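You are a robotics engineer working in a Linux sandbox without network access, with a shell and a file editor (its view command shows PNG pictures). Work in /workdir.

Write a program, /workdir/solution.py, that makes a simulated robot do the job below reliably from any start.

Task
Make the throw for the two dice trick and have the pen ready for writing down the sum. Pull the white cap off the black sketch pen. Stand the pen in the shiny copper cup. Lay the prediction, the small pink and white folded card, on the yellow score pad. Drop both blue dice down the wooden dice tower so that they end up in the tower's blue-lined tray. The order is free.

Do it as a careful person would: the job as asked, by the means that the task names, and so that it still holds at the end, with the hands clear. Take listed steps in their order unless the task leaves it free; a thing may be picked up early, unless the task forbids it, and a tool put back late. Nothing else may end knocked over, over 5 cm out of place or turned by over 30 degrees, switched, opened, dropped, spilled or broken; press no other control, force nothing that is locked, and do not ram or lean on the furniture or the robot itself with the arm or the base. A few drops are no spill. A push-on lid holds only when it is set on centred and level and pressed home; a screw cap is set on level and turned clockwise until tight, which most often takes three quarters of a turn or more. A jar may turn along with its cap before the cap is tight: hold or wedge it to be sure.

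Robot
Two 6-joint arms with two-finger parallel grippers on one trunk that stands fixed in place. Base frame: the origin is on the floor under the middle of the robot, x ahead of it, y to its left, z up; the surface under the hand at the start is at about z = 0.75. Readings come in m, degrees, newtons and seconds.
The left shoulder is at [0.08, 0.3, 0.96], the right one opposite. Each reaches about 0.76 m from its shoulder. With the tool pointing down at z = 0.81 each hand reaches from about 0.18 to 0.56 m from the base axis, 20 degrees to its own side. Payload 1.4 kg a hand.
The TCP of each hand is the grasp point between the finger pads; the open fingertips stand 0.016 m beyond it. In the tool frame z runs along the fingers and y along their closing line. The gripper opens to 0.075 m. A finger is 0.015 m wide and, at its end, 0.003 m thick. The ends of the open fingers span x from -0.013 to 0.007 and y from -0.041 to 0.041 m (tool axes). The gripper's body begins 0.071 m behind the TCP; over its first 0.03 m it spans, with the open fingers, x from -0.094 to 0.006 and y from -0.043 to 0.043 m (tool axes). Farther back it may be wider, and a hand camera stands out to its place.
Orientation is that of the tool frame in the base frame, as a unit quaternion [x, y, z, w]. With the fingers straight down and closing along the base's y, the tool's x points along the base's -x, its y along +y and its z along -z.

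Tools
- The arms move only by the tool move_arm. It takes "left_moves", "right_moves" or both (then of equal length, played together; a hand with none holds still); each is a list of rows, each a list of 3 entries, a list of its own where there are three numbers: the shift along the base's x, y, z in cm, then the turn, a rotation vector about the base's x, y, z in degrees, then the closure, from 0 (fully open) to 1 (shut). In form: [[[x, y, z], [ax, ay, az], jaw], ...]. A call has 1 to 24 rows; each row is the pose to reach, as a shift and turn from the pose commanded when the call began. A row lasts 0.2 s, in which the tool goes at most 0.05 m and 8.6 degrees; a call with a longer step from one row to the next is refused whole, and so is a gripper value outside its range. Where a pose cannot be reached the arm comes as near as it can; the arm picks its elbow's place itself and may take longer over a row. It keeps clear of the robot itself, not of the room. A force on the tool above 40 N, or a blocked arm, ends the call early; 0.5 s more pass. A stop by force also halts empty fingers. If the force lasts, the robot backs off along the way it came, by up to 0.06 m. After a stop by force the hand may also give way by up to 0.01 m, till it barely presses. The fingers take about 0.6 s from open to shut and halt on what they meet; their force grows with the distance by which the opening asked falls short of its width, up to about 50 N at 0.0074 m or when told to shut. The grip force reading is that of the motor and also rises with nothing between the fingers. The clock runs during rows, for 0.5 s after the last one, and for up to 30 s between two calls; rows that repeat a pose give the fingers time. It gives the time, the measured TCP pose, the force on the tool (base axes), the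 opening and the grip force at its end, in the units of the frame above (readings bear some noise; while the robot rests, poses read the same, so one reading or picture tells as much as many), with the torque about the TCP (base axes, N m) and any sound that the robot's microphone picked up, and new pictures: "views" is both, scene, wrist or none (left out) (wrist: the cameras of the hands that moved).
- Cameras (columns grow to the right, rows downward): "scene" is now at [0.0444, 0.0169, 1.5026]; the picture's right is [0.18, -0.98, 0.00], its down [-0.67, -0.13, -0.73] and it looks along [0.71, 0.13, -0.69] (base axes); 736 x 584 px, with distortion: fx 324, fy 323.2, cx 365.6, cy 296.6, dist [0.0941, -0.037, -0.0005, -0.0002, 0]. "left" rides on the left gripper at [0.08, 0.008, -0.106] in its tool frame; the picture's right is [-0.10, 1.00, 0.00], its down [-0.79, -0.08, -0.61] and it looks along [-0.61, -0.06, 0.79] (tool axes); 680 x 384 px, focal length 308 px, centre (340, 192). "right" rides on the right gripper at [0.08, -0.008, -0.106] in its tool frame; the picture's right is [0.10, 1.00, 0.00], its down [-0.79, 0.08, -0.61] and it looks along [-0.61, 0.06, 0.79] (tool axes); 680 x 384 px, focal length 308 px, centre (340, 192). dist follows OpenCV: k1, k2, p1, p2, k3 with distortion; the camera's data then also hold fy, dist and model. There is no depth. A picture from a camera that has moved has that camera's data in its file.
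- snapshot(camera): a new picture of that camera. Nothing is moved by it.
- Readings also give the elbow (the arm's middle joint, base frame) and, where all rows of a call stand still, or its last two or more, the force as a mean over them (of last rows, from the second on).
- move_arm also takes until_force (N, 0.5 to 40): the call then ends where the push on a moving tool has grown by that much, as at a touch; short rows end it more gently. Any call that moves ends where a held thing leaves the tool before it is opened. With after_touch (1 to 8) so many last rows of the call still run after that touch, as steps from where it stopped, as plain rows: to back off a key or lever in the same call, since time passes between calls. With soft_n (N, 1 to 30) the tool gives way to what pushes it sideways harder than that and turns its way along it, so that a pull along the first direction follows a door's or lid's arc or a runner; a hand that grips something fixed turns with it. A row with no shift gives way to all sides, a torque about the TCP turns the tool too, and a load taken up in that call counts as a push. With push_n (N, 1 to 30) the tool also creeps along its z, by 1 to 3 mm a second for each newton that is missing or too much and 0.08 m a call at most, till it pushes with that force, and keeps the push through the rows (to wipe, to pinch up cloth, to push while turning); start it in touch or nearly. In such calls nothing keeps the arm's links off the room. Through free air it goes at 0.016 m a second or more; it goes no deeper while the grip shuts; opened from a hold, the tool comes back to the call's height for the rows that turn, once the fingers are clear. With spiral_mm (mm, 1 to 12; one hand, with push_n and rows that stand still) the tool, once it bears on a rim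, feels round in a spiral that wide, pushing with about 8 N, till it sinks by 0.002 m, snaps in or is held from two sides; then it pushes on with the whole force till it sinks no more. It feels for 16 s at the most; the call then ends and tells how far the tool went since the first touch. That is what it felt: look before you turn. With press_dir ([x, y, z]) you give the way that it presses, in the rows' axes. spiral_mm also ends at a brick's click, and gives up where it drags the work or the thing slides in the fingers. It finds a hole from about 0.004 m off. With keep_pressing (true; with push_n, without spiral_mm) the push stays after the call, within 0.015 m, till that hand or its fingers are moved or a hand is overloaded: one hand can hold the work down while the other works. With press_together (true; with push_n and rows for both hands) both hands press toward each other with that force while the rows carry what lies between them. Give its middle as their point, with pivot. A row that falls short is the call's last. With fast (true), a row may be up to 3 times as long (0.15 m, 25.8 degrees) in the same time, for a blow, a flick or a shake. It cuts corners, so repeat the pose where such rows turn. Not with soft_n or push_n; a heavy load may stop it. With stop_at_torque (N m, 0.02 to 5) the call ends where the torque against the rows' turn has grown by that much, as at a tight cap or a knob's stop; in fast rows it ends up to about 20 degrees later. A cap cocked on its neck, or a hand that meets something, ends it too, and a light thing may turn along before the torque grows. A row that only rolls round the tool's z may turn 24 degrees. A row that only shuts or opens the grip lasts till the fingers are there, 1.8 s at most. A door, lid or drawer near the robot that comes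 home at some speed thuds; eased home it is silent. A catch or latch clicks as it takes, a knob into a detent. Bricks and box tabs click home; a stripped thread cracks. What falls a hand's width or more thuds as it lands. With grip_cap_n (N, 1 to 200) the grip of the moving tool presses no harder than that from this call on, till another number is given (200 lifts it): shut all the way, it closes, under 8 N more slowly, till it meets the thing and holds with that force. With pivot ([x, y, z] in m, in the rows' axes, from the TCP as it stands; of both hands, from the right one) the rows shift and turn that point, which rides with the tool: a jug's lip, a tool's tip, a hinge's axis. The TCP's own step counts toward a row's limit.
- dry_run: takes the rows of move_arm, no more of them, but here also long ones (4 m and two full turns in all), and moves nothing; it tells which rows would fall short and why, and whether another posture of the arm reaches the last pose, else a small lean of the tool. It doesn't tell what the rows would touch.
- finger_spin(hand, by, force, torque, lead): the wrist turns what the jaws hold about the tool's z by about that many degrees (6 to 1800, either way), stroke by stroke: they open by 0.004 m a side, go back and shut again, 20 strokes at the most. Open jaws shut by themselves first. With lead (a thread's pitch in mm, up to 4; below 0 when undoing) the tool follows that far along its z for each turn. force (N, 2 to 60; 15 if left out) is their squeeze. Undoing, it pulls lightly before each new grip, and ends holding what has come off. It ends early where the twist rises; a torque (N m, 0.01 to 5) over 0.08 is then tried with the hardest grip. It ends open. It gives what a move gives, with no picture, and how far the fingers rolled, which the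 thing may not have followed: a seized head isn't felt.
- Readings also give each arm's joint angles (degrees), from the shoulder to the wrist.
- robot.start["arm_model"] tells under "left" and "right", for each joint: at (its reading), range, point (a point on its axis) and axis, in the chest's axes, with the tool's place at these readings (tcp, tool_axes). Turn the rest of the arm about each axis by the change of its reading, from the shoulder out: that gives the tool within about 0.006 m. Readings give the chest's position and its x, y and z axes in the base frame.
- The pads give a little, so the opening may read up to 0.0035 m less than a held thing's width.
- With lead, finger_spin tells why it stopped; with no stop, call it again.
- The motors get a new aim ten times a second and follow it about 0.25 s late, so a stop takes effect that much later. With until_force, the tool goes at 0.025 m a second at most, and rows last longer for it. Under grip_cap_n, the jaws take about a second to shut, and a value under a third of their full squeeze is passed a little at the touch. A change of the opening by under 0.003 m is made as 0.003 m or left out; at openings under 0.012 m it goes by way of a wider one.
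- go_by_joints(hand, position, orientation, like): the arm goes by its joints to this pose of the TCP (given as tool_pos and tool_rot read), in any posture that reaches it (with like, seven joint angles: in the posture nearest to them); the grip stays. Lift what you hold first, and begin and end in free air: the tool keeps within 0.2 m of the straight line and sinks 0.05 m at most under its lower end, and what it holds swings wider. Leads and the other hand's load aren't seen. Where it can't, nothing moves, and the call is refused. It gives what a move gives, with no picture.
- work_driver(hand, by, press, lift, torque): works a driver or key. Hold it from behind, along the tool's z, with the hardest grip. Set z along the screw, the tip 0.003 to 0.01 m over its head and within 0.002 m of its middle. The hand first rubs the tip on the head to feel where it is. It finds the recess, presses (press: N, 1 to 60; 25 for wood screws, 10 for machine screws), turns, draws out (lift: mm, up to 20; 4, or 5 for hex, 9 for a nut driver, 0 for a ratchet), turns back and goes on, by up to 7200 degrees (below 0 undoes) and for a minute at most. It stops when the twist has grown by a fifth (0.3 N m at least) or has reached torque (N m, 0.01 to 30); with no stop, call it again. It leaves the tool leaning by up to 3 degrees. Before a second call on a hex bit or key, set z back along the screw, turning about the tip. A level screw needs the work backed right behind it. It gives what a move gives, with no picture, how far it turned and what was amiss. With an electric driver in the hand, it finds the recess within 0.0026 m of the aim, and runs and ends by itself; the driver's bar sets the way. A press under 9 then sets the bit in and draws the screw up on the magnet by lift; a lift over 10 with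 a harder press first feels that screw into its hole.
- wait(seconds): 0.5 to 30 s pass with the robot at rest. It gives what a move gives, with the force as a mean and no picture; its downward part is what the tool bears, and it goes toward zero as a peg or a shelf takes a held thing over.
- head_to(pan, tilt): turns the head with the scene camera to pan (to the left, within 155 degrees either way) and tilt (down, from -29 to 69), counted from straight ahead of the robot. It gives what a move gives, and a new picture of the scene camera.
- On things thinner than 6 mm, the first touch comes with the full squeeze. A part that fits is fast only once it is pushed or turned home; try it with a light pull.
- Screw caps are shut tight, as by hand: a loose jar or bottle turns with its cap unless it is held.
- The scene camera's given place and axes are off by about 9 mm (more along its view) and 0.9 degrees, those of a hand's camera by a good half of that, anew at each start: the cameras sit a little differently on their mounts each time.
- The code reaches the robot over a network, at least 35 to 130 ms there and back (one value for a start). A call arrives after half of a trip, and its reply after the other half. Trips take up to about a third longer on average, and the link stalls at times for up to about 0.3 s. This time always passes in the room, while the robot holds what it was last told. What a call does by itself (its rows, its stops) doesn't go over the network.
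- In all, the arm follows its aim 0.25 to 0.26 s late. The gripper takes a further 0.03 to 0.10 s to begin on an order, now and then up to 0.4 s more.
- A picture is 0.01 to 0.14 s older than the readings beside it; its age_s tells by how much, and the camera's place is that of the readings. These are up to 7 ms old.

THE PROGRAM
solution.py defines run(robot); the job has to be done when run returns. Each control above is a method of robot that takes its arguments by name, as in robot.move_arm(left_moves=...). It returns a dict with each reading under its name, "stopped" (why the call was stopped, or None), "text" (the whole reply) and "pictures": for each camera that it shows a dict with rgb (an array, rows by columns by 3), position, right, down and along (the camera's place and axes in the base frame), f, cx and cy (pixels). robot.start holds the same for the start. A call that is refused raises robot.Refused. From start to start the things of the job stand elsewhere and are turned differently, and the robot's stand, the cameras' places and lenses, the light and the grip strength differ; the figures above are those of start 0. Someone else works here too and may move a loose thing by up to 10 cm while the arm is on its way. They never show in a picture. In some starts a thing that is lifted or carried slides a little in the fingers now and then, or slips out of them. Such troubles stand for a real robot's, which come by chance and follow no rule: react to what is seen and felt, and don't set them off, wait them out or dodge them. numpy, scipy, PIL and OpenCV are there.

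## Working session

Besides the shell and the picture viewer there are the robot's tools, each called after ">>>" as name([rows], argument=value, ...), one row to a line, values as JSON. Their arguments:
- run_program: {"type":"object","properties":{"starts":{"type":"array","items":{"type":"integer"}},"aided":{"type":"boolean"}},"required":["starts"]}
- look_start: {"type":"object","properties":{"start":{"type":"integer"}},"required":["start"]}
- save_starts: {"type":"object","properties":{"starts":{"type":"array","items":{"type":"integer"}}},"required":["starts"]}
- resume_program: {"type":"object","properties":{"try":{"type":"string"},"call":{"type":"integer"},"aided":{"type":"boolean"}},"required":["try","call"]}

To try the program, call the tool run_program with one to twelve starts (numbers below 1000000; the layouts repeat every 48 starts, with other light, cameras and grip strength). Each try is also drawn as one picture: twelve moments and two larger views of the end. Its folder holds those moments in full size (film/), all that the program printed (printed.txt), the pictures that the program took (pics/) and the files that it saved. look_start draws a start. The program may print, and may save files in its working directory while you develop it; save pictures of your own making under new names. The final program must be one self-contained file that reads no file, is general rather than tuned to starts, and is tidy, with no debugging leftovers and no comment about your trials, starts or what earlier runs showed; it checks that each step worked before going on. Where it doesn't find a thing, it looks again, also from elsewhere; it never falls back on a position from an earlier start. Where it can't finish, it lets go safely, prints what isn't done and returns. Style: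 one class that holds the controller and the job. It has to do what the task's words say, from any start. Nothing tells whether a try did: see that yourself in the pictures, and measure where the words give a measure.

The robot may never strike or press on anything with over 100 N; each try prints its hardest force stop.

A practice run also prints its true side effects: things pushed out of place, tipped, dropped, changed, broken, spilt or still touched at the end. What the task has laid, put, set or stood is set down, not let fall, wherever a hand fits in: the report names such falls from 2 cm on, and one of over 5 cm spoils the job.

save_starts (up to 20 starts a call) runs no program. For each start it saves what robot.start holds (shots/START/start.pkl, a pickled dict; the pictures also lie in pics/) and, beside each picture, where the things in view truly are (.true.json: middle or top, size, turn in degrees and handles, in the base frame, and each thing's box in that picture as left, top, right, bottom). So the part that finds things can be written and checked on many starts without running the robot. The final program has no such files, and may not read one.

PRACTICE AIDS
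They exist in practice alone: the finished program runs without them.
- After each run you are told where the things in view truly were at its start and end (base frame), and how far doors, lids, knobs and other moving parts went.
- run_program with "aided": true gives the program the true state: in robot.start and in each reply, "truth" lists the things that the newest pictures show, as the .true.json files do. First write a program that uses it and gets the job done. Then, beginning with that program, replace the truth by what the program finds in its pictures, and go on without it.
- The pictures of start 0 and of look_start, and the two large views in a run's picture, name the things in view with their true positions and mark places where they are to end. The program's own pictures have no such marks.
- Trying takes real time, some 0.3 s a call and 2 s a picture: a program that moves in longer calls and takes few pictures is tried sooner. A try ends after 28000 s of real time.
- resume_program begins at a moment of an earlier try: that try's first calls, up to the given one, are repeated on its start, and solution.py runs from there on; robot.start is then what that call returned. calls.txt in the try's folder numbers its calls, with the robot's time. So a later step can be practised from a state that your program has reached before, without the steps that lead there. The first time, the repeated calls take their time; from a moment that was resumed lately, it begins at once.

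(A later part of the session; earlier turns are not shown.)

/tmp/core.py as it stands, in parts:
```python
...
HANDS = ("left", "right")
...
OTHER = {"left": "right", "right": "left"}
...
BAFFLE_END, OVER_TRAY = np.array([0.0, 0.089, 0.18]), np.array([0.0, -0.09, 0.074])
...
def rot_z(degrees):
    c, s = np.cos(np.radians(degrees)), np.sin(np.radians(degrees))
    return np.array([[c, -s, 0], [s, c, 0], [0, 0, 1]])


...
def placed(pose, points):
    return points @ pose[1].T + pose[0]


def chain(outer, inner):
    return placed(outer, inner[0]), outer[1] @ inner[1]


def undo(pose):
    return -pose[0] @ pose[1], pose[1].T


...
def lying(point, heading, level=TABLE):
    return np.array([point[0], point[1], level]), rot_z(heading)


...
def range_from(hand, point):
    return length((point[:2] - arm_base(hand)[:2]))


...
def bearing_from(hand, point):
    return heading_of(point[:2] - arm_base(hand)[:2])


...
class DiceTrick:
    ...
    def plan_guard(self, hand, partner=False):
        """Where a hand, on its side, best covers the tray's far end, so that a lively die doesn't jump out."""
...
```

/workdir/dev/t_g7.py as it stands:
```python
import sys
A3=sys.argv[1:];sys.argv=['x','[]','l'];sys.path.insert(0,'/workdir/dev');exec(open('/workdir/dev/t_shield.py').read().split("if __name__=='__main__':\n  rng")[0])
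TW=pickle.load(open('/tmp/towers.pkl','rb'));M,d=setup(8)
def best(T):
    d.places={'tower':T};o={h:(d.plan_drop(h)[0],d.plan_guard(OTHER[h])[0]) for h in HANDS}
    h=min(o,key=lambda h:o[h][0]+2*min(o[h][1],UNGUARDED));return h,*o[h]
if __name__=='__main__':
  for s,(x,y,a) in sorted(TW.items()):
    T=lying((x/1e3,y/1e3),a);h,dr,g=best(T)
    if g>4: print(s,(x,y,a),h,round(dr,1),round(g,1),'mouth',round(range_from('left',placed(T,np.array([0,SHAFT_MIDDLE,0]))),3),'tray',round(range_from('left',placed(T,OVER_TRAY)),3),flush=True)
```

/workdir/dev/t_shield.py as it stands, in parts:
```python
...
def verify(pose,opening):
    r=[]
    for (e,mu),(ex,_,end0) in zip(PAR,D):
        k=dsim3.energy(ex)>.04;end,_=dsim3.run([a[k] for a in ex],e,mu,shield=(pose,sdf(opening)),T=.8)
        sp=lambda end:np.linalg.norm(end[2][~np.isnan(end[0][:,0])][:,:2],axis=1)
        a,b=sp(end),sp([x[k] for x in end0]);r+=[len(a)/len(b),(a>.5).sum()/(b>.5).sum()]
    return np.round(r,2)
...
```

View /workdir/view/a.png

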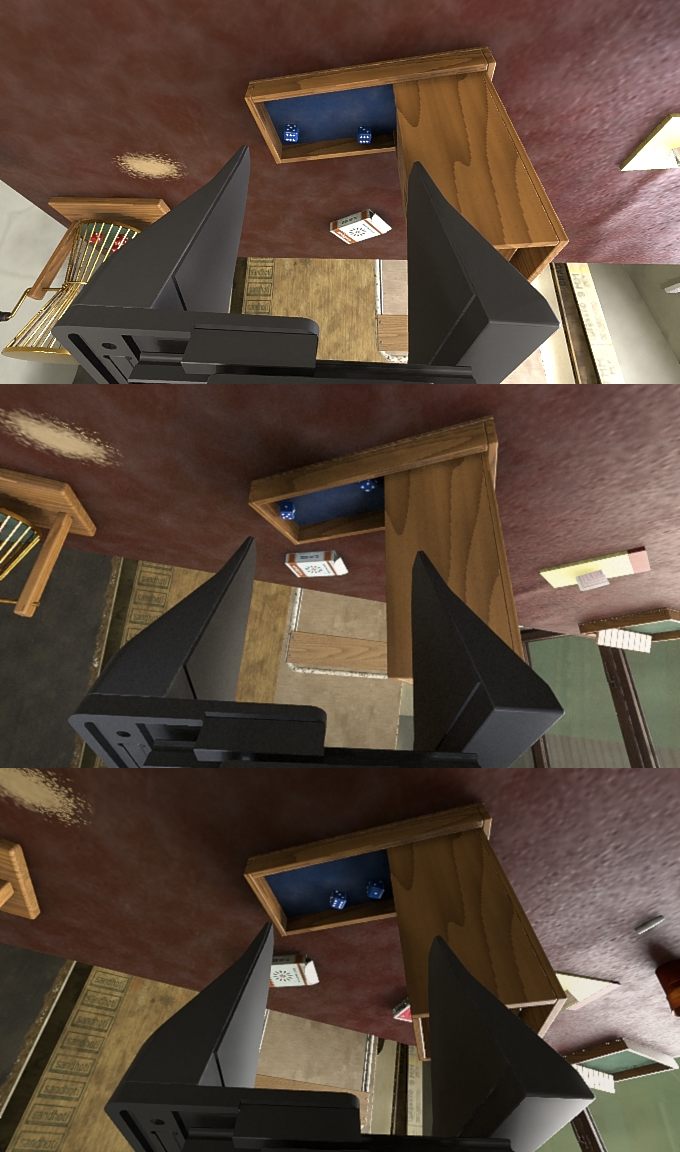

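```bash
cd /workdir; ls dev | tr '\n' ' '; echo; cat dev/dsim3.py; ls runs/050_start44; head -c 1500 runs/050_start44/calls.txt; python3 -c "import mujoco" ; which gcc g++ cc; python3 -c "import numba"
```

```text
__pycache__ build.sh c_cup.py camerr.py dsim.py dsim2.py dsim3.py ed.py ends.py exp1.py exp10.py exp11.py exp12.py exp13.py exp14.py exp15.py exp16.py exp17.py exp2.py exp3.py exp4.py exp5.py exp6.py exp7.py exp8.py exp9.py exp_base.py featt.py fing.pkl fing0.py fit0.py fit1.py kin.py lg.sh load.py mk.sh mock.py mont.py reach.py rec.py reg0.py sum.sh summ.py t_body.py t_body2.py t_body3.py t_card.py t_card2.py t_count.py t_cup.py t_d2.py t_droop.py t_droop2.py t_droop3.py t_drop.py t_esc.py t_find.py t_fing.py t_g4.py t_g5.py t_g6.py t_g7.py t_g8.py t_pad.py t_plan.py t_rod.py t_see.py t_see2.py t_shield.py t_shield2.py t_shield3.py t_slide.py t_sup.py t_surv.py t_thin.py t_thin0.py t_thin2.py util.py v.py 
"""tray-phase die simulator with an optional hand as a shield"""
from dsim import *
import pickle,os
from scipy.spatial import ConvexHull
def bx(lo,hi): lo,hi=np.array(lo,f4)/1e3,np.array(hi,f4)/1e3;return (lo+hi)/2,(hi-lo)/2
BOX=[bx((-56,-135,-30),(56,135,6)),bx((-56,-136,-30),(56,-127,30)),bx((48,-135,-30),(57,135,30)),bx((-57,-135,-30),(-48,135,30)),bx((40,30,-30),(56,135,240)),bx((-56,30,-30),(-40,135,240))]
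def run(state,e=.72,mu=.45,T=1.2,dt=2.5e-4,shield=None,stop_exit=False,trace=False):
    p,R,v,w=[a.astype(f4).copy() for a in state];N=len(p)
    om=2*np.pi/ .012;z=-np.log(e)/np.hypot(np.pi,np.log(e))*1.25;k=om**2*.5;c=2*z*om*.5;I=(2*H)**2/6
    idx=np.arange(N);end=[np.full(a.shape,np.nan,f4) for a in (p,R,v,w)];TR=[]
    segs=SEG[:5] if stop_exit else SEG[2:4]
    for s in range(int(T/dt)):
        r=(R.reshape(-1,3)@PTS.T).reshape(-1,3,len(PTS));X=p[:,:,None]+r
        I_,J_,D_,Nn=[],[],[],[]
        for ctr,u,n,hu,hn in segs:
            a=(p[:,1:]-ctr)@u;b=(p[:,1:]-ctr)@n;m=np.nonzero((np.abs(a)<hu+.016)&(np.abs(b)<hn+.016)&(np.abs(p[:,0])<.042))[0]
            if not len(m): continue
            y=X[m,1]-ctr[0];zz=X[m,2]-ctr[1];a=y*u[0]+zz*u[1];b=y*n[0]+zz*n[1];da=hu-np.abs(a);db=hn-np.abs(b)
            i,j=np.nonzero((da>0)&(db>0))
            if not len(i): continue
            a,b,da,db=a[i,j],b[i,j],da[i,j],db[i,j];nn=np.where((da<db)[:,None],np.sign(a)[:,None]*u,np.sign(b)[:,None]*n)
            I_.append(m[i]);J_.append(j);D_.append(np.minimum(da,db));Nn.append(np.c_[np.zeros(len(i),f4),nn])
        for ctr,hf in BOX:
            m=np.nonzero((np.abs(p-ctr)<hf+.016).all(1))[0]
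            if not len(m): continue
            q=X[m]-ctr[:,None];dd=hf[:,None]-np.abs(q);i,j=np.nonzero((dd>0).all(1))
            if not len(i): continue
            dd=dd[i,:,j];ax_=dd.argmin(1);nn=np.zeros((len(i),3),f4);ar=np.arange(len(i));nn[ar,ax_]=np.sign(q[i,ax_,j])
            I_.append(m[i]);J_.append(j);D_.append(dd[ar,ax_]);Nn.append(nn)
        if shield is not None:
            (pos,ax),(G,GR,lo,cell)=shield
            def cellof(P): return np.clip(np.rint(((P-pos)@ax-lo)/cell).astype(int),0,np.array(G.shape)-1)
            m=np.nonzero(G[tuple(cellof(p).T)]<.018)[0]
            if len(m):
                P=X[m].transpose(0,2,1).reshape(-1,3);C=cellof(P);g=GR[tuple(C.T)];d=-(G[tuple(C.T)]+(g*((P-pos)@ax-lo-C*cell)).sum(1));hit=np.nonzero(d>0)[0]
                if len(hit): I_.append(m[hit//len(PTS)]);J_.append(hit%len(PTS));D_.append(d[hit].astype(f4));Nn.append((g[hit]@ax.T).astype(f4))
        v[:,2]-=9.81*dt
        if I_:
            i,j,d,n=map(np.concatenate,(I_,J_,D_,Nn));rr=r[i,:,j];vc=v[i]+np.cross(w[i],rr);vn=(vc*n).sum(1)
            cnt=np.bincount(i,WT[j],len(p))[i];wt=WT[j]/np.sqrt(np.maximum(cnt,1))
            fn=np.maximum(k*d-c*vn,0)*wt;vt=vc-vn[:,None]*n;sp=np.linalg.norm(vt,axis=1)+1e-9
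            F=fn[:,None]*n-(np.minimum(mu*fn,sp*.15/dt*WT[j]/np.maximum(cnt,1))/sp)[:,None]*vt;Tq=np.cross(rr,F)/I
            for a in range(3): v[:,a]+=np.bincount(i,F[:,a],len(p))*dt;w[:,a]+=np.bincount(i,Tq[:,a],len(p))*dt
        p+=v*dt;R+=dt*np.cross(w[:,None,:],R.transpose(0,2,1)).transpose(0,2,1).astype(f4)
        if s%8==0:
            R=(1.5*R-.5*R@R.transpose(0,2,1)@R).astype(f4);E=(.5*(v**2).sum(1)+.5*I*(w**2).sum(1))/9.81+p[:,2]-.015
            if trace and s%40==0: TR.append((idx.copy(),p.copy()))
            o=(p[:,1]<.02) if stop_exit else ((p[:,1]<-.135)|(np.abs(p[:,0])>.056))&(p[:,2]<.018)
            for A,B in zip(end,(p,R,v,w)): A[idx[o]]=B[o]
            keep=~(o|((E<.012)&(p[:,1]>-.127)&(np.abs(p[:,0])<.048)))
            idx,p,v,w,R=idx[keep],p[keep],v[keep],w[keep],R[keep]
            if not len(idx): break
    return (end,TR) if trace else (end,p)
def energy(s): return (.5*(s[2]**2).sum(1)+.5*(2*H)**2/6*(s[3]**2).sum(1))/9.81+s[0][:,2]-.015
def exits(n,e,mu,seed=0):
    rng=np.random.default_rng(seed)
    st=((np.array([0,88,216])+rng.normal(0,3,(n,3)))/1e3,Ro.random(n,random_state=rng).as_matrix(),np.zeros((n,3)),np.zeros((n,3)))
    ex,_=run(st,e,mu,stop_exit=True);ok=~np.isnan(ex[0][:,0]);return [a[ok] for a in ex]
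if __name__=='__main__':
  for e,mu in eval(sys.argv[1]):
    ex=exits(2500,e,mu);E=energy(ex)
    end,TR=run(ex,e,mu,trace=True);out=~np.isnan(end[0][:,0]);P=end[0][out]
    print(e,mu,len(E),'out',out.mean().round(3),'vy',np.percentile(-ex[2][:,1],[10,50,90]).round(2),'angle',np.percentile(np.degrees(np.abs(np.arctan2(P[:,0],.03-P[:,1]))),[25,50,75]).round(),'speed',np.percentile(np.linalg.norm(end[2][out][:,:2],axis=1),[25,50,75]).round(2),flush=True)
calls.txt
film
film.png
pics
printed.txt
solution.py
1 4.2 s move_arm
2 8.4 s move_arm
3 9.7 s head_to
4 10.9 s snapshot
5 21.9 s move_arm
6 25.3 s move_arm
7 26.3 s move_arm
8 31.0 s move_arm
9 31.9 s move_arm
10 37.9 s move_arm
11 43.0 s move_arm
12 47.0 s move_arm
13 48.0 s move_arm
14 53.4 s move_arm
15 54.4 s move_arm
16 59.4 s move_arm
17 62.5 s move_arm
18 62.6 s snapshot
19 77.3 s move_arm
20 81.7 s move_arm
21 82.7 s move_arm
22 83.2 s snapshot
23 86.9 s move_arm
24 90.5 s move_arm
25 91.5 s move_arm
26 92.0 s snapshot
27 94.7 s move_arm
28 96.2 s move_arm
29 97.2 s move_arm
30 97.3 s snapshot
31 99.8 s move_arm
32 101.0 s move_arm
33 103.0 s move_arm
34 108.3 s move_arm
35 109.3 s move_arm
36 109.9 s snapshot
37 115.5 s move_arm
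38 116.9 s move_arm
39 118.1 s move_arm
40 120.3 s move_arm
41 121.5 s move_arm
42 122.7 s move_arm
43 123.6 s move_arm
44 123.7 s snapshot
45 130.5 s move_arm
46 132.2 s move_arm
47 133.3 s move_arm
48 135.7 s move_arm
49 139.9 s move_arm
50 140.0 s snapshot
51 154.6 s move_arm
52 157.5 s move_arm
53 158.5 s move_arm
54 159.1 s snapshot
55 171.2 s move_arm
56 175.1 s move_arm
57 176.1 s move_arm
58 176.7 s snapshot
59 179.3 s move_arm
60 180.5 s move_arm
61 182.2 s move_arm
62 185.4 s move_arm
63 188.6 s move_arm
64 190.8 s move_arm
65 196.5 s move_arm
66 200.5 s move_arm
67 200.6 s snapshot
68 215.6 s move_arm
69 218.7 s move_arm
70 219.7 s move_arm
71 220.3 s snapshot
72 224.4 s move_arm
73 226.4 s move_arm
74 227.4 s move_arm
75 228.0 s snapshot
76 231.1 s move_arm
77 232.6 s move_arm
78 2which: no gcc in (/usr/local/sbin:/usr/local/bin:/usr/sbin:/usr/bin:/sbin:/bin)
which: no g++ in (/usr/local/sbin:/usr/local/bin:/usr/sbin:/usr/bin:/sbin:/bin)
which: no cc in (/usr/local/sbin:/usr/local/bin:/usr/sbin:/usr/bin:/sbin:/bin)
Traceback (most recent call last):
  File "<string>", line 1, in <module>
    import numba
ModuleNotFoundError: No module named 'numba'
```

```bash
cd /workdir; cat dev/t_g8.py; python3 - <<'E'
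import pickle
T=pickle.load(open('/tmp/towers.pkl','rb'));print(type(T),len(T));print(list(T.items())[:2] if isinstance(T,dict) else T[:2])
E
```

```text
exec(open('/workdir/dev/t_g7.py').read().split("if __name__=='__main__':\n  for s,")[0])
for s in eval(A3[0]):
    x,y,a=TW[s];p=np.array([x,y,750])/1e3;u=rot_z(bearing_from('left',p))[:,0]
    for sh in (.02,.035,.07):
        print(s,sh,' '.join(f'{t:+d}:{h[0]}{dr:.0f}/{g:.0f}' for t in(-20,-10,0,10,20) for h,dr,g in [best(lying(p-sh*u,a+t))]),flush=True)
<class 'dict'> 35
[(12, (472, -302, -61)), (21, (666, -320, 170))]
```

```bash
cd /workdir; python3 -c "import mujoco; print(mujoco.__version__)"; sed -n 1,30p dev/dsim.py; cat dev/t_esc.py | head -40; cat dev/t_g7.py
```

```text
3.10.0
import numpy as np,sys,time,itertools
from scipy.spatial.transform import Rotation as Ro
f4=np.float32
H=9e-3
PTS=np.array([p for p in itertools.product((-1,0,1),repeat=3) if np.abs(p).sum()>=2],f4)*H
WT=np.where(np.abs(PTS).sum(1)>2.5*H,1,.5).astype(f4)
def seg(a,b,t):
    a=np.array(a)/1e3;b=np.array(b)/1e3;u=(b-a)/np.linalg.norm(b-a);n=np.array([-u[1],u[0]]);n*=np.sign(n[1]) if abs(n[1])>1e-6 else 1
    return ((a+b)/2-n*t/2e3).astype(f4),u.astype(f4),n.astype(f4),np.linalg.norm(b-a)/2,t/2e3
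SEG=[seg((123,215),(78,170),5),seg((33,163),(88,110),5),seg((128,87),(30,0),30)]
def rect(y0,y1,z0,z1): return np.array([y0+y1,z0+z1],f4)/2e3,np.array([1,0],f4),np.array([0,1],f4),(y1-y0)/2e3,(z1-z0)/2e3
SEG+=[rect(30,38,70,230),rect(118,140,0,230),rect(-135,-127,-30,30),rect(-135,100,-30,6)]
def sim(p,R,v=None,e=.35,mu=.5,T=1.0,dt=2.5e-4):
    N=len(p);p=p.astype(f4).copy();R=R.astype(f4).copy();v=np.zeros((N,3),f4) if v is None else v.astype(f4);w=np.zeros((N,3),f4)
    om=2*np.pi/ .012;z=-np.log(e)/np.hypot(np.pi,np.log(e))*1.25;k=om**2*.5;c=2*z*om*.5;I=(2*H)**2/6
    ex=np.full(N,np.nan);idx=np.arange(N);out=np.zeros(N,bool);endy=np.zeros(N)
    for s in range(int(T/dt)):
        r=(R.reshape(-1,3)@PTS.T).reshape(-1,3,len(PTS));X=p[:,:,None]+r
        I_,J_,D_,Nn=[],[],[],[]
        for ctr,u,n,hu,hn in SEG:
            a=(p[:,1:]-ctr)@u;b=(p[:,1:]-ctr)@n;m=np.nonzero((np.abs(a)<hu+.016)&(np.abs(b)<hn+.016))[0]
            if not len(m): continue
            y=X[m,1]-ctr[0];zz=X[m,2]-ctr[1];a=y*u[0]+zz*u[1];b=y*n[0]+zz*n[1];da=hu-np.abs(a);db=hn-np.abs(b)
            i,j=np.nonzero((da>0)&(db>0))
            if not len(i): continue
            a,b,da,db=a[i,j],b[i,j],da[i,j],db[i,j];nn=np.where((da<db)[:,None],np.sign(a)[:,None]*u,np.sign(b)[:,None]*n)
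            I_.append(m[i]);J_.append(j);D_.append(np.minimum(da,db));Nn.append(np.c_[np.zeros(len(i),f4),nn])
        m=np.nonzero(np.abs(p[:,0])>.024)[0]
        if len(m):
            x=X[m,0];sh=X[m,1]>.03;d=np.abs(x)-np.where(sh,.04,.048);top=np.where(sh,1,.03-X[m,2]);i,j=np.nonzero((d>0)&(top>0)&(d<.008))
import sys
ARG=sys.argv[1:];sys.argv=['x','0','0']; exec(open('/workdir/dev/mock.py').read().split("if __name__=='__main__':\n  mode")[0])
ESC=[(-85,-349),(-18,-220),(59,-318),(131,-123),(103,-277),(152,-142),(-151,-208),(27,-255),(-82,-104),(75,-60),(-20,-160),(-110,-180)]
tot=Counter()
for lay in range(int(ARG[0]),int(ARG[1])):
    row=[]
    for i,e in enumerate(ESC):
        rng=np.random.default_rng(lay*100+i);M=Mock(lay,rng,'');d=Stub(M);d.parts={k:v for k,v in d.parts.items() if 'dice' in k}
        p=placed(M.P['tower'],np.array([e[0]*rng.choice([-1,1]),e[1],0])/1e3);del M.P['b die'];M.P['a die']=lying(p,rng.uniform(0,90));M.got['tower']=1;d.delivered['tower']=2
        if p[0]<.26 or any(solid_distance(so,p[None]+.005*UP)[0]<.011 for n in M.P if n!='a die' for so in bounds(n,M.P[n])): row.append('-');continue
        d.throw_die0=d.throw_die
        out=io.StringIO()
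        with contextlib.redirect_stdout(out): d.run()
        ok=M.got['tower']==2;tot[ok]+=1
        row.append('ok' if ok else f"X{range_from(nearer_hand(p),p):.2f}({p[0]:.2f},{p[1]:.2f})")
    print(lay,*row,flush=True)
print(tot)
import sys
A3=sys.argv[1:];sys.argv=['x','[]','l'];sys.path.insert(0,'/workdir/dev');exec(open('/workdir/dev/t_shield.py').read().split("if __name__=='__main__':\n  rng")[0])
TW=pickle.load(open('/tmp/towers.pkl','rb'));M,d=setup(8)
def best(T):
    d.places={'tower':T};o={h:(d.plan_drop(h)[0],d.plan_guard(OTHER[h])[0]) for h in HANDS}
    h=min(o,key=lambda h:o[h][0]+2*min(o[h][1],UNGUARDED));return h,*o[h]
if __name__=='__main__':
  for s,(x,y,a) in sorted(TW.items()):
    T=lying((x/1e3,y/1e3),a);h,dr,g=best(T)
    if g>4: print(s,(x,y,a),h,round(dr,1),round(g,1),'mouth',round(range_from('left',placed(T,np.array([0,SHAFT_MIDDLE,0]))),3),'tray',round(range_from('left',placed(T,OVER_TRAY)),3),flush=True)
```

```bash
cd /workdir; python3 - <<'E'
import pickle
T=pickle.load(open('/tmp/towers.pkl','rb'))
T.update({35:(607,-296,-171),36:(683,-184,-144),37:(580,-285,11),38:(653,-367,165),39:(690,-258,19),40:(503,-132,-104),41:(631,-338,46),42:(575,-265,44),43:(659,-218,-164),44:(638,-314,126)})
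pickle.dump(T,open('/tmp/towers.pkl','wb'))
E
time python3 dev/t_g7.py
```

```text
1 (657, -337, 22) right 2.7 inf mouth 0.8 tray 0.958
8 (664, -283, -178) right 2.2 10.0 mouth 0.898 tray 0.777
11 (545, -380, 131) right 2.4 inf mouth 0.846 tray 0.831
12 (472, -302, -61) right 1.3 5.1 mouth 0.741 tray 0.727
13 (608, -377, -158) right 2.4 10.1 mouth 0.947 tray 0.785
14 (633, -230, -177) right 2.1 4.1 mouth 0.839 tray 0.719
21 (666, -320, 170) right 2.3 inf mouth 0.915 tray 0.818
23 (703, -235, 106) right 1.9 inf mouth 0.795 tray 0.89
29 (694, -302, -18) right 4.9 inf mouth 0.843 tray 0.917
30 (665, -303, -153) right 4.2 8.6 mouth 0.93 tray 0.769
32 (687, -297, -7) right 3.6 inf mouth 0.821 tray 0.922
33 (609, -303, -55) right 2.7 inf mouth 0.829 tray 0.809
35 (607, -296, -171) right 1.9 5.9 mouth 0.876 tray 0.736
38 (653, -367, 165) right 2.3 inf mouth 0.938 tray 0.846
44 (638, -314, 126) right 2.5 inf mouth 0.837 tray 0.859
real	0m45.937s
user	0m45.515s
sys	0m0.438s
```

```bash
cd /workdir; cat dev/t_g6.py; echo ----; cat dev/t_g5.py; echo ----; cat dev/t_shield.py; cat > dev/t_g9.py <<'E'
exec(open('/workdir/dev/t_g7.py').read().split("if __name__=='__main__':\n  for s,")[0])
for s in eval(A3[0]):
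    x,y,a=TW[s];p=np.array([x,y,750])/1e3;u=rot_z(bearing_from('left',p))[:,0]
    for sh in (.04,):
        print(s,sh,' '.join(f'{t:+d}:{h[0]}{dr:.1f}/{g:.1f}' for t in(-23,0,23) for h,dr,g in [best(lying(p-sh*u,a+t))]),flush=True)
E
(python3 dev/t_g9.py "[1,11,21,23,29,32]" > /tmp/g9a.txt &  python3 dev/t_g9.py "[33,38,44,8,13,30]" > /tmp/g9b.txt; wait); cat /tmp/g9a.txt /tmp/g9b.txt
```

```text
import sys
A3=sys.argv[1:];sys.argv=['x','[]','l'];sys.path.insert(0,'/workdir/dev');exec(open('/workdir/dev/t_shield.py').read().split("if __name__=='__main__':\n  rng")[0])
for seed in eval(A3[0]):
    rng=np.random.default_rng(seed);M,d=setup(8)
    T=lying((rng.uniform(.47,.68),rng.uniform(-.38,-.07)),rng.uniform(-180,30));d.places={'tower':T}
    costs={h:d.plan_drop(h)[0]+2*min(d.plan_guard(OTHER[h])[0],UNGUARDED) for h in HANDS};dh=min(costs,key=costs.get);h=OTHER[dh]
    drop,dp=d.plan_drop(dh)
    if dp is None: print(seed,'nodrop');continue
    M.q[dh]=solve(dh,*raised(dp,.012));M.w[dh]=.017;M.w[h]=DROP_OPENING;d.reading=M.reading()
    c,p=d.plan_guard(h,True)
    if p is None: print(seed,(T[0][:2]*1e3).round(),round(heading_of(T[1][:,0])),'no guard',round(d.plan_guard(h)[0],1));continue
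    g=solve(h,*raised(p,.03));cl=d.clearance_test(h,partner=True)
    R=lambda hh,g:''.join('A' if d.route(hh,g,.25) else 'b' if d.route(hh,g,.05) else '-' for _ in range(2))
    r=R(h,g);gaps=[round(cl(solve(h,*raised(p,z)))*1e3) for z in(0,.03,.04)]
    M.q[dh]=solve(dh,*raised(dp,HOVER));M.q[h]=solve(h,*raised(p,.04));d.reading=M.reading()
    r2=R('left',PARKED);M.q['left']=PARKED.copy();d.reading=M.reading();r3=R('right',PARKED)
    if r+r2+r3!='AAAAAA': print(seed,(T[0][:2]*1e3).round(),round(heading_of(T[1][:,0])),dh,round(drop,1),round(c,1),gaps,r,r2,r3,flush=True)
----
import sys
A3=sys.argv[1:];sys.argv=['x','[]','l'];sys.path.insert(0,'/workdir/dev');exec(open('/workdir/dev/t_shield.py').read().split("if __name__=='__main__':\n  rng")[0])
for lay in eval(A3[0]):
    M,d=setup(lay)
    for n in DICE: d.places.pop(n)
    for h in HANDS:
        for o in HANDS: M.q[o]=PARKED.copy()
        d.reading=M.reading()
        drop,dp=d.plan_drop(OTHER[h])
        if not np.isfinite(drop): continue
        c0=d.plan_guard(h)[0]
        if not np.isfinite(c0): continue
        M.q[OTHER[h]]=solve(OTHER[h],*raised(dp,.012));M.w[OTHER[h]]=.017;M.w[h]=DROP_OPENING;d.reading=M.reading()
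        R=[]
        for _ in (0,):
            c,p=d.plan_guard(h,True);R.append(round(c,1))
            g=solve(h,*raised(p,.03));cl=d.clearance_test(h,partner=True)
            R+=[round(cl(g)*1e3),''.join('A' if d.route(h,g,.25) else 'b' if d.route(h,g,.05) else '-' for _ in range(3))]
        print(lay,h,round(drop,1),round(c0,1),*R)
----
import sys,os,pickle
ARG=sys.argv[1:];sys.argv=['x','0','0']; exec(open('/workdir/dev/mock.py').read().split("if __name__=='__main__':\n  mode")[0])
import dsim3
from scipy.spatial import ConvexHull
PAR=[(.72,.45),(.8,.1)]
if not os.path.exists('/tmp/ex2.pkl'):
    D=[]
    for e,mu in PAR:
        ex=dsim3.exits(2500,e,mu);end,TR=dsim3.run(ex,e,mu,trace=True);out=~np.isnan(end[0][:,0]);T={}
        for i,p in TR:
            for a,b in zip(i[out[i]],p[out[i]]):
                if abs(b[0])<.066 and b[1]>-.145: T.setdefault(a,[]).append(b)
        D.append((ex,[np.array(t) for t in T.values()],end))
    pickle.dump(D,open('/tmp/ex2.pkl','wb'))
D=pickle.load(open('/tmp/ex2.pkl','rb'))
TRJ=[t for d in D for t in d[1][:150]];PT=np.vstack(TRJ);ID=np.repeat(np.arange(len(TRJ)),[len(t) for t in TRJ]);k=PT[:,2]>.024;PT,ID=PT[k],ID[k]
def solids(opening):
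    tip=[(6,0,15.5),(6,3,15.5),(-4,0,15),(-4,3,15)];waist=[(6,0,-10),(6,7,-10),(-22,0,-10),(-22,5,-10)];root=[(4,0,-70),(4,16,-70),(-85,0,-70),(-85,16,-70)]
    S=[(np.array(p)/1e3+[0,opening/2,0])*[1,s,1] for s in(1,-1) for p in(tip+waist,waist+root)]
    return S+[box((-.094,-.043,-.101),(.006,.043,-.071)),np.vstack([ring(.03,-.1),ring(.03,-.19)])+[-.044,0,0]]
SD={}
def sdf(opening):
    if opening not in SD:
        lo=np.array([-.13,-.09,-.22]);cell=.002;P=np.stack(np.meshgrid(*[np.arange(a,b,cell) for a,b in zip(lo,(.04,.09,.05))],indexing='ij'),-1).astype(np.float32)
        G=np.full(P.shape[:3],9,np.float32);GR=np.zeros(P.shape,np.float32)
        for s in solids(opening):
            eq=ConvexHull(s).equations.astype(np.float32);eq=np.unique(eq.round(5),axis=0);g=np.full(G.shape,-9,np.float32);gr=np.zeros_like(GR)
            for q in eq: d=P@q[:3]+q[3]-.001;m=d>g;g[m]=d[m];gr[m]=q[:3]
            m=g<G;G[m]=g[m];GR[m]=gr[m]
        SD[opening]=G,GR,lo,cell
    return SD[opening]
def score(pose,opening):
    G,_,lo,cell=sdf(opening);C=np.clip(np.rint(((PT-pose[0])@pose[1]-lo)/cell).astype(int),0,np.array(G.shape)-1)
    return len(np.unique(ID[G[tuple(C.T)]<.009]))/len(TRJ)
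def verify(pose,opening):
    r=[]
    for (e,mu),(ex,_,end0) in zip(PAR,D):
        k=dsim3.energy(ex)>.04;end,_=dsim3.run([a[k] for a in ex],e,mu,shield=(pose,sdf(opening)),T=.8)
        sp=lambda end:np.linalg.norm(end[2][~np.isnan(end[0][:,0])][:,:2],axis=1)
        a,b=sp(end),sp([x[k] for x in end0]);r+=[len(a)/len(b),(a>.5).sum()/(b>.5).sum()]
    return np.round(r,2)
def setup(lay):
    M=Mock(lay,np.random.default_rng(0),'');d=Stub(M);d.prepare();d.survey();return M,d
if __name__=='__main__':
  rng=np.random.default_rng(0)
  for lay in eval(ARG[0]):
    M,d=setup(lay);T=d.places['tower']
    for n in DICE: d.places.pop(n)
    drop={h:d.plan_drop(h)[0] for h in HANDS};h='left' if ARG[1]=='l' else 'right'
    if not np.isfinite(drop[HANDS[h=='left']]): print(lay,'no drop');continue
    bear=bearing_from(h,T[0])-heading_of(T[1][:,0]);CL={w:d.clearance_test(h,w,NO_LOAD) for w in(0.,.03,.075)}
    def P(v): return np.array(v[:3])/1e3,tool_axes(bear+v[3],v[4],v[5])
    def f(v,w):
        s=score(P(v),w)
        return s if s>f.best-.001 and np.isfinite(hardship(h,chain(T,P(v)),CL[w],.04)) else -1
    res=[]
    for w in CL:
        f.best=0;B=None
        for _ in range(5000):
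            v=rng.uniform([-90,-200,10,-70,20,-110],[90,30,110,70,100,110]);s=f(v,w)
            if s>f.best: f.best,B=s,v
        if B is None: continue
        for i in range(2500):
            v=B+rng.normal(0,1,6)*[8,8,4,6,5,8]*rng.choice([.3,1,2]);s=f(v,w)
            if s>=f.best: f.best,B=s,v
        res.append((f.best,w,B))
    if not res: print(lay,'none');continue
    s,w,B=max(res,key=first)
    print(lay,f'h{heading_of(T[1][:,0]):.0f} bear {wrap(bear):.0f}',[round(r[0],2) for r in res],w,B.round().astype(int).tolist(),verify(P(B),w) if s>.2 else '',flush=True)
1 0.04 -23:r1.9/inf +0:l10.8/1.9 +23:l10.6/2.2
11 0.04 -23:l15.4/3.4 +0:r2.3/inf +23:r2.2/9.2
21 0.04 -23:r2.7/inf +0:r2.2/10.7 +23:r2.2/7.1
23 0.04 -23:l8.5/7.3 +0:r1.5/inf +23:r2.6/inf
29 0.04 -23:r5.1/inf +0:r4.2/inf +23:l15.5/1.9
32 0.04 -23:r4.2/inf +0:r2.7/inf +23:l10.8/1.9
33 0.04 -23:r1.5/6.3 +0:r2.0/inf +23:l11.2/2.2
38 0.04 -23:r2.7/inf +0:r2.1/inf +23:r2.2/10.2
44 0.04 -23:l11.7/5.7 +0:r2.1/inf +23:r2.6/inf
8 0.04 -23:r2.5/11.2 +0:r2.1/6.2 +23:r2.5/3.7
13 0.04 -23:r1.7/8.6 +0:r1.9/6.5 +23:r2.3/5.8
30 0.04 -23:r2.0/7.2 +0:r2.8/5.1 +23:r3.9/4.2
```

```bash
cd /workdir; cat > dev/t_g10.py <<'E'
exec(open('/workdir/dev/t_g7.py').read().split("if __name__=='__main__':\n  for s,")[0])
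for s,sh,t in eval(A3[0]):
    x,y,a=TW[s];p=np.array([x,y,750])/1e3;u=rot_z(bearing_from('left',p))[:,0];T=lying(p-sh*u,a+t)
    h,dr,g=best(T);pose=d.plan_guard(OTHER[h])[1]
    print(s,sh,t,h,round(dr,1),round(g,1),'-' if pose is None else verify(chain(undo(T),pose),.03),flush=True)
E
(python3 dev/t_g10.py "[(1,.038,0),(11,.038,-22),(11,.038,22),(21,.038,22),(23,.038,-22),(29,.038,22),(32,.038,22),(33,.038,-22)]" > /tmp/g9a.txt &  python3 dev/t_g10.py "[(38,.038,22),(44,.038,-22),(8,0,0),(8,.038,22),(13,0,0),(13,.038,22),(30,0,0),(30,.038,22),(35,0,0),(2,0,0)]" > /tmp/g9b.txt; wait); cat /tmp/g9a.txt /tmp/g9b.txt
```

```text
1 0.038 0 left 10.9 1.9 [0.49 0.48 0.29 0.25]
11 0.038 -22 right 1.6 inf -
11 0.038 22 right 2.2 9.6 [0.68 0.68 0.35 0.31]
21 0.038 22 right 2.2 7.3 [0.68 0.68 0.19 0.13]
23 0.038 -22 left 8.8 7.4 [0.49 0.54 0.54 0.53]
29 0.038 22 right 2.3 inf -
32 0.038 22 left 11.0 1.9 [0.41 0.41 0.25 0.21]
33 0.038 -22 right 1.6 6.7 [0.76 0.79 0.55 0.45]
38 0.038 22 right 2.2 10.6 [0.8  0.72 0.51 0.21]
44 0.038 -22 left 15.1 5.7 [0.45 0.4  0.36 0.33]
8 0 0 right 2.2 10.0 [0.76 0.76 0.69 0.34]
8 0.038 22 right 2.5 3.9 [0.61 0.57 0.15 0.06]
13 0 0 right 2.4 10.1 [0.84 0.78 0.49 0.33]
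13 0.038 22 right 2.3 6.3 [0.71 0.73 0.43 0.29]
30 0 0 right 4.2 8.6 [0.76 0.72 0.31 0.26]
30 0.038 22 right 3.9 4.3 [0.68 0.68 0.31 0.23]
35 0 0 right 1.9 5.9 [0.72 0.74 0.57 0.54]
2 0 0 left 10.7 1.9 [0.56 0.5  0.36 0.29]
```

```bash
cd /workdir; cat > dev/t_esc2.py <<'E'
exec(open('/tmp/core.py').read())
import pickle
TW=pickle.load(open('/tmp/towers.pkl','rb'))
ESC=[(-85,-349),(-18,-220),(59,-318),(131,-123),(103,-277),(152,-142),(-151,-208),(27,-255),(-82,-104),(75,-60),(-20,-160),(-110,-180)]
for sh in (0,.038):
  allr=[]
  for s in [1,11,21,23,29,32,33,38,44]:
    x,y,a=TW[s];p=np.array([x,y,750])/1e3;u=rot_z(bearing_from('left',p))[:,0];T=lying(p-sh*u,a)
    r=np.sort([min(range_from(h,placed(T,np.array([k*e[0],e[1],0])/1e3)) for h in HANDS) for e in ESC for k in(1,-1)]);allr+=list(r)
    print(s,(x,y,a),[(r>t).mean().round(2) for t in(.744,.76,.8,.85)])
  print(sh,[(np.array(allr)>t).mean().round(2) for t in(.744,.76,.8,.85)])
r=[]
for s,(x,y,a) in TW.items():
    if s in [1,11,21,23,29,32,33,38,44]: continue
    T=lying((x/1e3,y/1e3),a);r+=[min(range_from(h,placed(T,np.array([k*e[0],e[1],0])/1e3)) for h in HANDS) for e in ESC for k in(1,-1)]
print([(np.array(r)>t).mean().round(2) for t in(.744,.76,.8,.85)])
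E
python3 dev/t_esc2.py
```

```text
1 (657, -337, 22) [np.float64(0.42), np.float64(0.33), np.float64(0.17), np.float64(0.04)]
11 (545, -380, 131) [np.float64(0.12), np.float64(0.12), np.float64(0.04), np.float64(0.0)]
21 (666, -320, 170) [np.float64(0.29), np.float64(0.25), np.float64(0.08), np.float64(0.0)]
23 (703, -235, 106) [np.float64(0.88), np.float64(0.83), np.float64(0.71), np.float64(0.46)]
29 (694, -302, -18) [np.float64(0.08), np.float64(0.0), np.float64(0.0), np.float64(0.0)]
32 (687, -297, -7) [np.float64(0.21), np.float64(0.08), np.float64(0.0), np.float64(0.0)]
33 (609, -303, -55) [np.float64(0.0), np.float64(0.0), np.float64(0.0), np.float64(0.0)]
38 (653, -367, 165) [np.float64(0.29), np.float64(0.21), np.float64(0.04), np.float64(0.0)]
44 (638, -314, 126) [np.float64(0.58), np.float64(0.5), np.float64(0.29), np.float64(0.17)]
0 [np.float64(0.32), np.float64(0.26), np.float64(0.15), np.float64(0.07)]
1 (657, -337, 22) [np.float64(0.25), np.float64(0.21), np.float64(0.12), np.float64(0.0)]
11 (545, -380, 131) [np.float64(0.08), np.float64(0.04), np.float64(0.0), np.float64(0.0)]
21 (666, -320, 170) [np.float64(0.21), np.float64(0.17), np.float64(0.0), np.float64(0.0)]
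23 (703, -235, 106) [np.float64(0.79), np.float64(0.75), np.float64(0.54), np.float64(0.38)]
29 (694, -302, -18) [np.float64(0.0), np.float64(0.0), np.float64(0.0), np.float64(0.0)]
32 (687, -297, -7) [np.float64(0.08), np.float64(0.0), np.float64(0.0), np.float64(0.0)]
33 (609, -303, -55) [np.float64(0.0), np.float64(0.0), np.float64(0.0), np.float64(0.0)]
38 (653, -367, 165) [np.float64(0.21), np.float64(0.12), np.float64(0.0), np.float64(0.0)]
44 (638, -314, 126) [np.float64(0.5), np.float64(0.42), np.float64(0.25), np.float64(0.08)]
0.038 [np.float64(0.24), np.float64(0.19), np.float64(0.1), np.float64(0.05)]
[np.float64(0.07), np.float64(0.06), np.float64(0.03), np.float64(0.01)]
```

```bash
cd /workdir; cat > dev/t_esc3.py <<'E'
exec(open('/tmp/core.py').read())
import pickle
TW=pickle.load(open('/tmp/towers.pkl','rb'))
ESC=[(-85,-349),(-18,-220),(59,-318),(131,-123),(103,-277),(152,-142),(-151,-208),(27,-255),(-82,-104),(75,-60),(-20,-160),(-110,-180)]
rows=[]
for s,(x,y,a) in TW.items():
    T=lying((x/1e3,y/1e3),a);P=[placed(T,np.array([k*e[0],e[1],0])/1e3) for e in ESC for k in(1,-1)]
    far=np.mean([min(range_from(h,p) for h in HANDS)>.735 for p in P]);near=np.mean([p[0]<.27 for p in P])
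    st=min(max(range_from(h,p) for h in HANDS) for p in placed(T,np.array([BAFFLE_END,OVER_TRAY])))
    ld=min(range_from(h,placed(T,np.array([0,-.25,0]))) for h in HANDS)
    g=np.interp(st,[.72,.785,.795],[.4,.65,1]) if range_from('left',placed(T,OVER_TRAY))<range_from('left',placed(T,BAFFLE_END)) else (.4 if st<.79 else 1)
    rows.append((2*.22*g*(far+near+.05),s,x,y,a,st,ld,far,near,g))
for r in sorted(rows)[::-1][:26]: print('%.3f lay %2d (%d,%d,%4d) stretch %.3f landing %.2f far %.2f near %.2f g %.2f'%r)
print(np.mean([r[0] for r in rows]),np.sum([r[0] for r in sorted(rows)[::-1][:12]])/len(rows))
E
python3 dev/t_esc3.py
```

```text
0.279 lay 44 (638,-314, 126) stretch 0.837 landing 0.79 far 0.58 near 0.00 g 1.00
0.205 lay  1 (657,-337,  22) stretch 0.791 landing 0.74 far 0.42 near 0.00 g 1.00
0.170 lay 23 (703,-235, 106) stretch 0.790 landing 0.89 far 0.92 near 0.00 g 0.40
0.150 lay 38 (653,-367, 165) stretch 0.846 landing 0.68 far 0.29 near 0.00 g 1.00
0.150 lay 21 (666,-320, 170) stretch 0.818 landing 0.69 far 0.29 near 0.00 g 1.00
0.133 lay 31 (640,-311,  73) stretch 0.766 landing 0.82 far 0.71 near 0.00 g 0.40
0.132 lay 32 (687,-297,  -7) stretch 0.816 landing 0.64 far 0.25 near 0.00 g 1.00
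0.111 lay 41 (631,-338,  46) stretch 0.767 landing 0.78 far 0.58 near 0.00 g 0.40
0.095 lay 11 (545,-380, 131) stretch 0.831 landing 0.68 far 0.17 near 0.00 g 1.00
0.082 lay 39 (690,-258,  19) stretch 0.765 landing 0.74 far 0.42 near 0.00 g 0.40
0.080 lay 12 (472,-302, -61) stretch 0.727 landing 0.23 far 0.00 near 0.38 g 0.43
0.077 lay 29 (694,-302, -18) stretch 0.840 landing 0.61 far 0.12 near 0.00 g 1.00
0.075 lay 40 (503,-132,-104) stretch 0.543 landing 0.30 far 0.00 near 0.38 g 0.40
0.070 lay  8 (664,-283,-178) stretch 0.777 landing 0.65 far 0.21 near 0.00 g 0.62
0.053 lay  2 (609,-326,  25) stretch 0.748 landing 0.70 far 0.25 near 0.00 g 0.40
0.045 lay 42 (575,-265,  44) stretch 0.676 landing 0.70 far 0.21 near 0.00 g 0.40
0.045 lay 25 (637,-296,   6) stretch 0.761 landing 0.65 far 0.21 near 0.00 g 0.40
0.038 lay 10 (520,-264,-129) stretch 0.640 landing 0.33 far 0.00 near 0.17 g 0.40
0.038 lay  9 (511,-285,-136) stretch 0.649 landing 0.34 far 0.00 near 0.17 g 0.40
0.038 lay  6 (593,-296,  17) stretch 0.720 landing 0.65 far 0.17 near 0.00 g 0.40
0.023 lay 43 (659,-218,-164) stretch 0.718 landing 0.60 far 0.08 near 0.00 g 0.40
0.023 lay 14 (633,-230,-177) stretch 0.719 landing 0.63 far 0.08 near 0.00 g 0.40
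0.022 lay 33 (609,-303, -55) stretch 0.809 landing 0.37 far 0.00 near 0.00 g 1.00
0.016 lay 37 (580,-285,  11) stretch 0.708 landing 0.61 far 0.04 near 0.00 g 0.40
0.016 lay 27 (529,-227,  36) stretch 0.617 landing 0.63 far 0.04 near 0.00 g 0.40
0.016 lay 24 (568,-285, -43) stretch 0.771 landing 0.38 far 0.00 near 0.04 g 0.40
0.05336950993719784 0.03701629707257773
```

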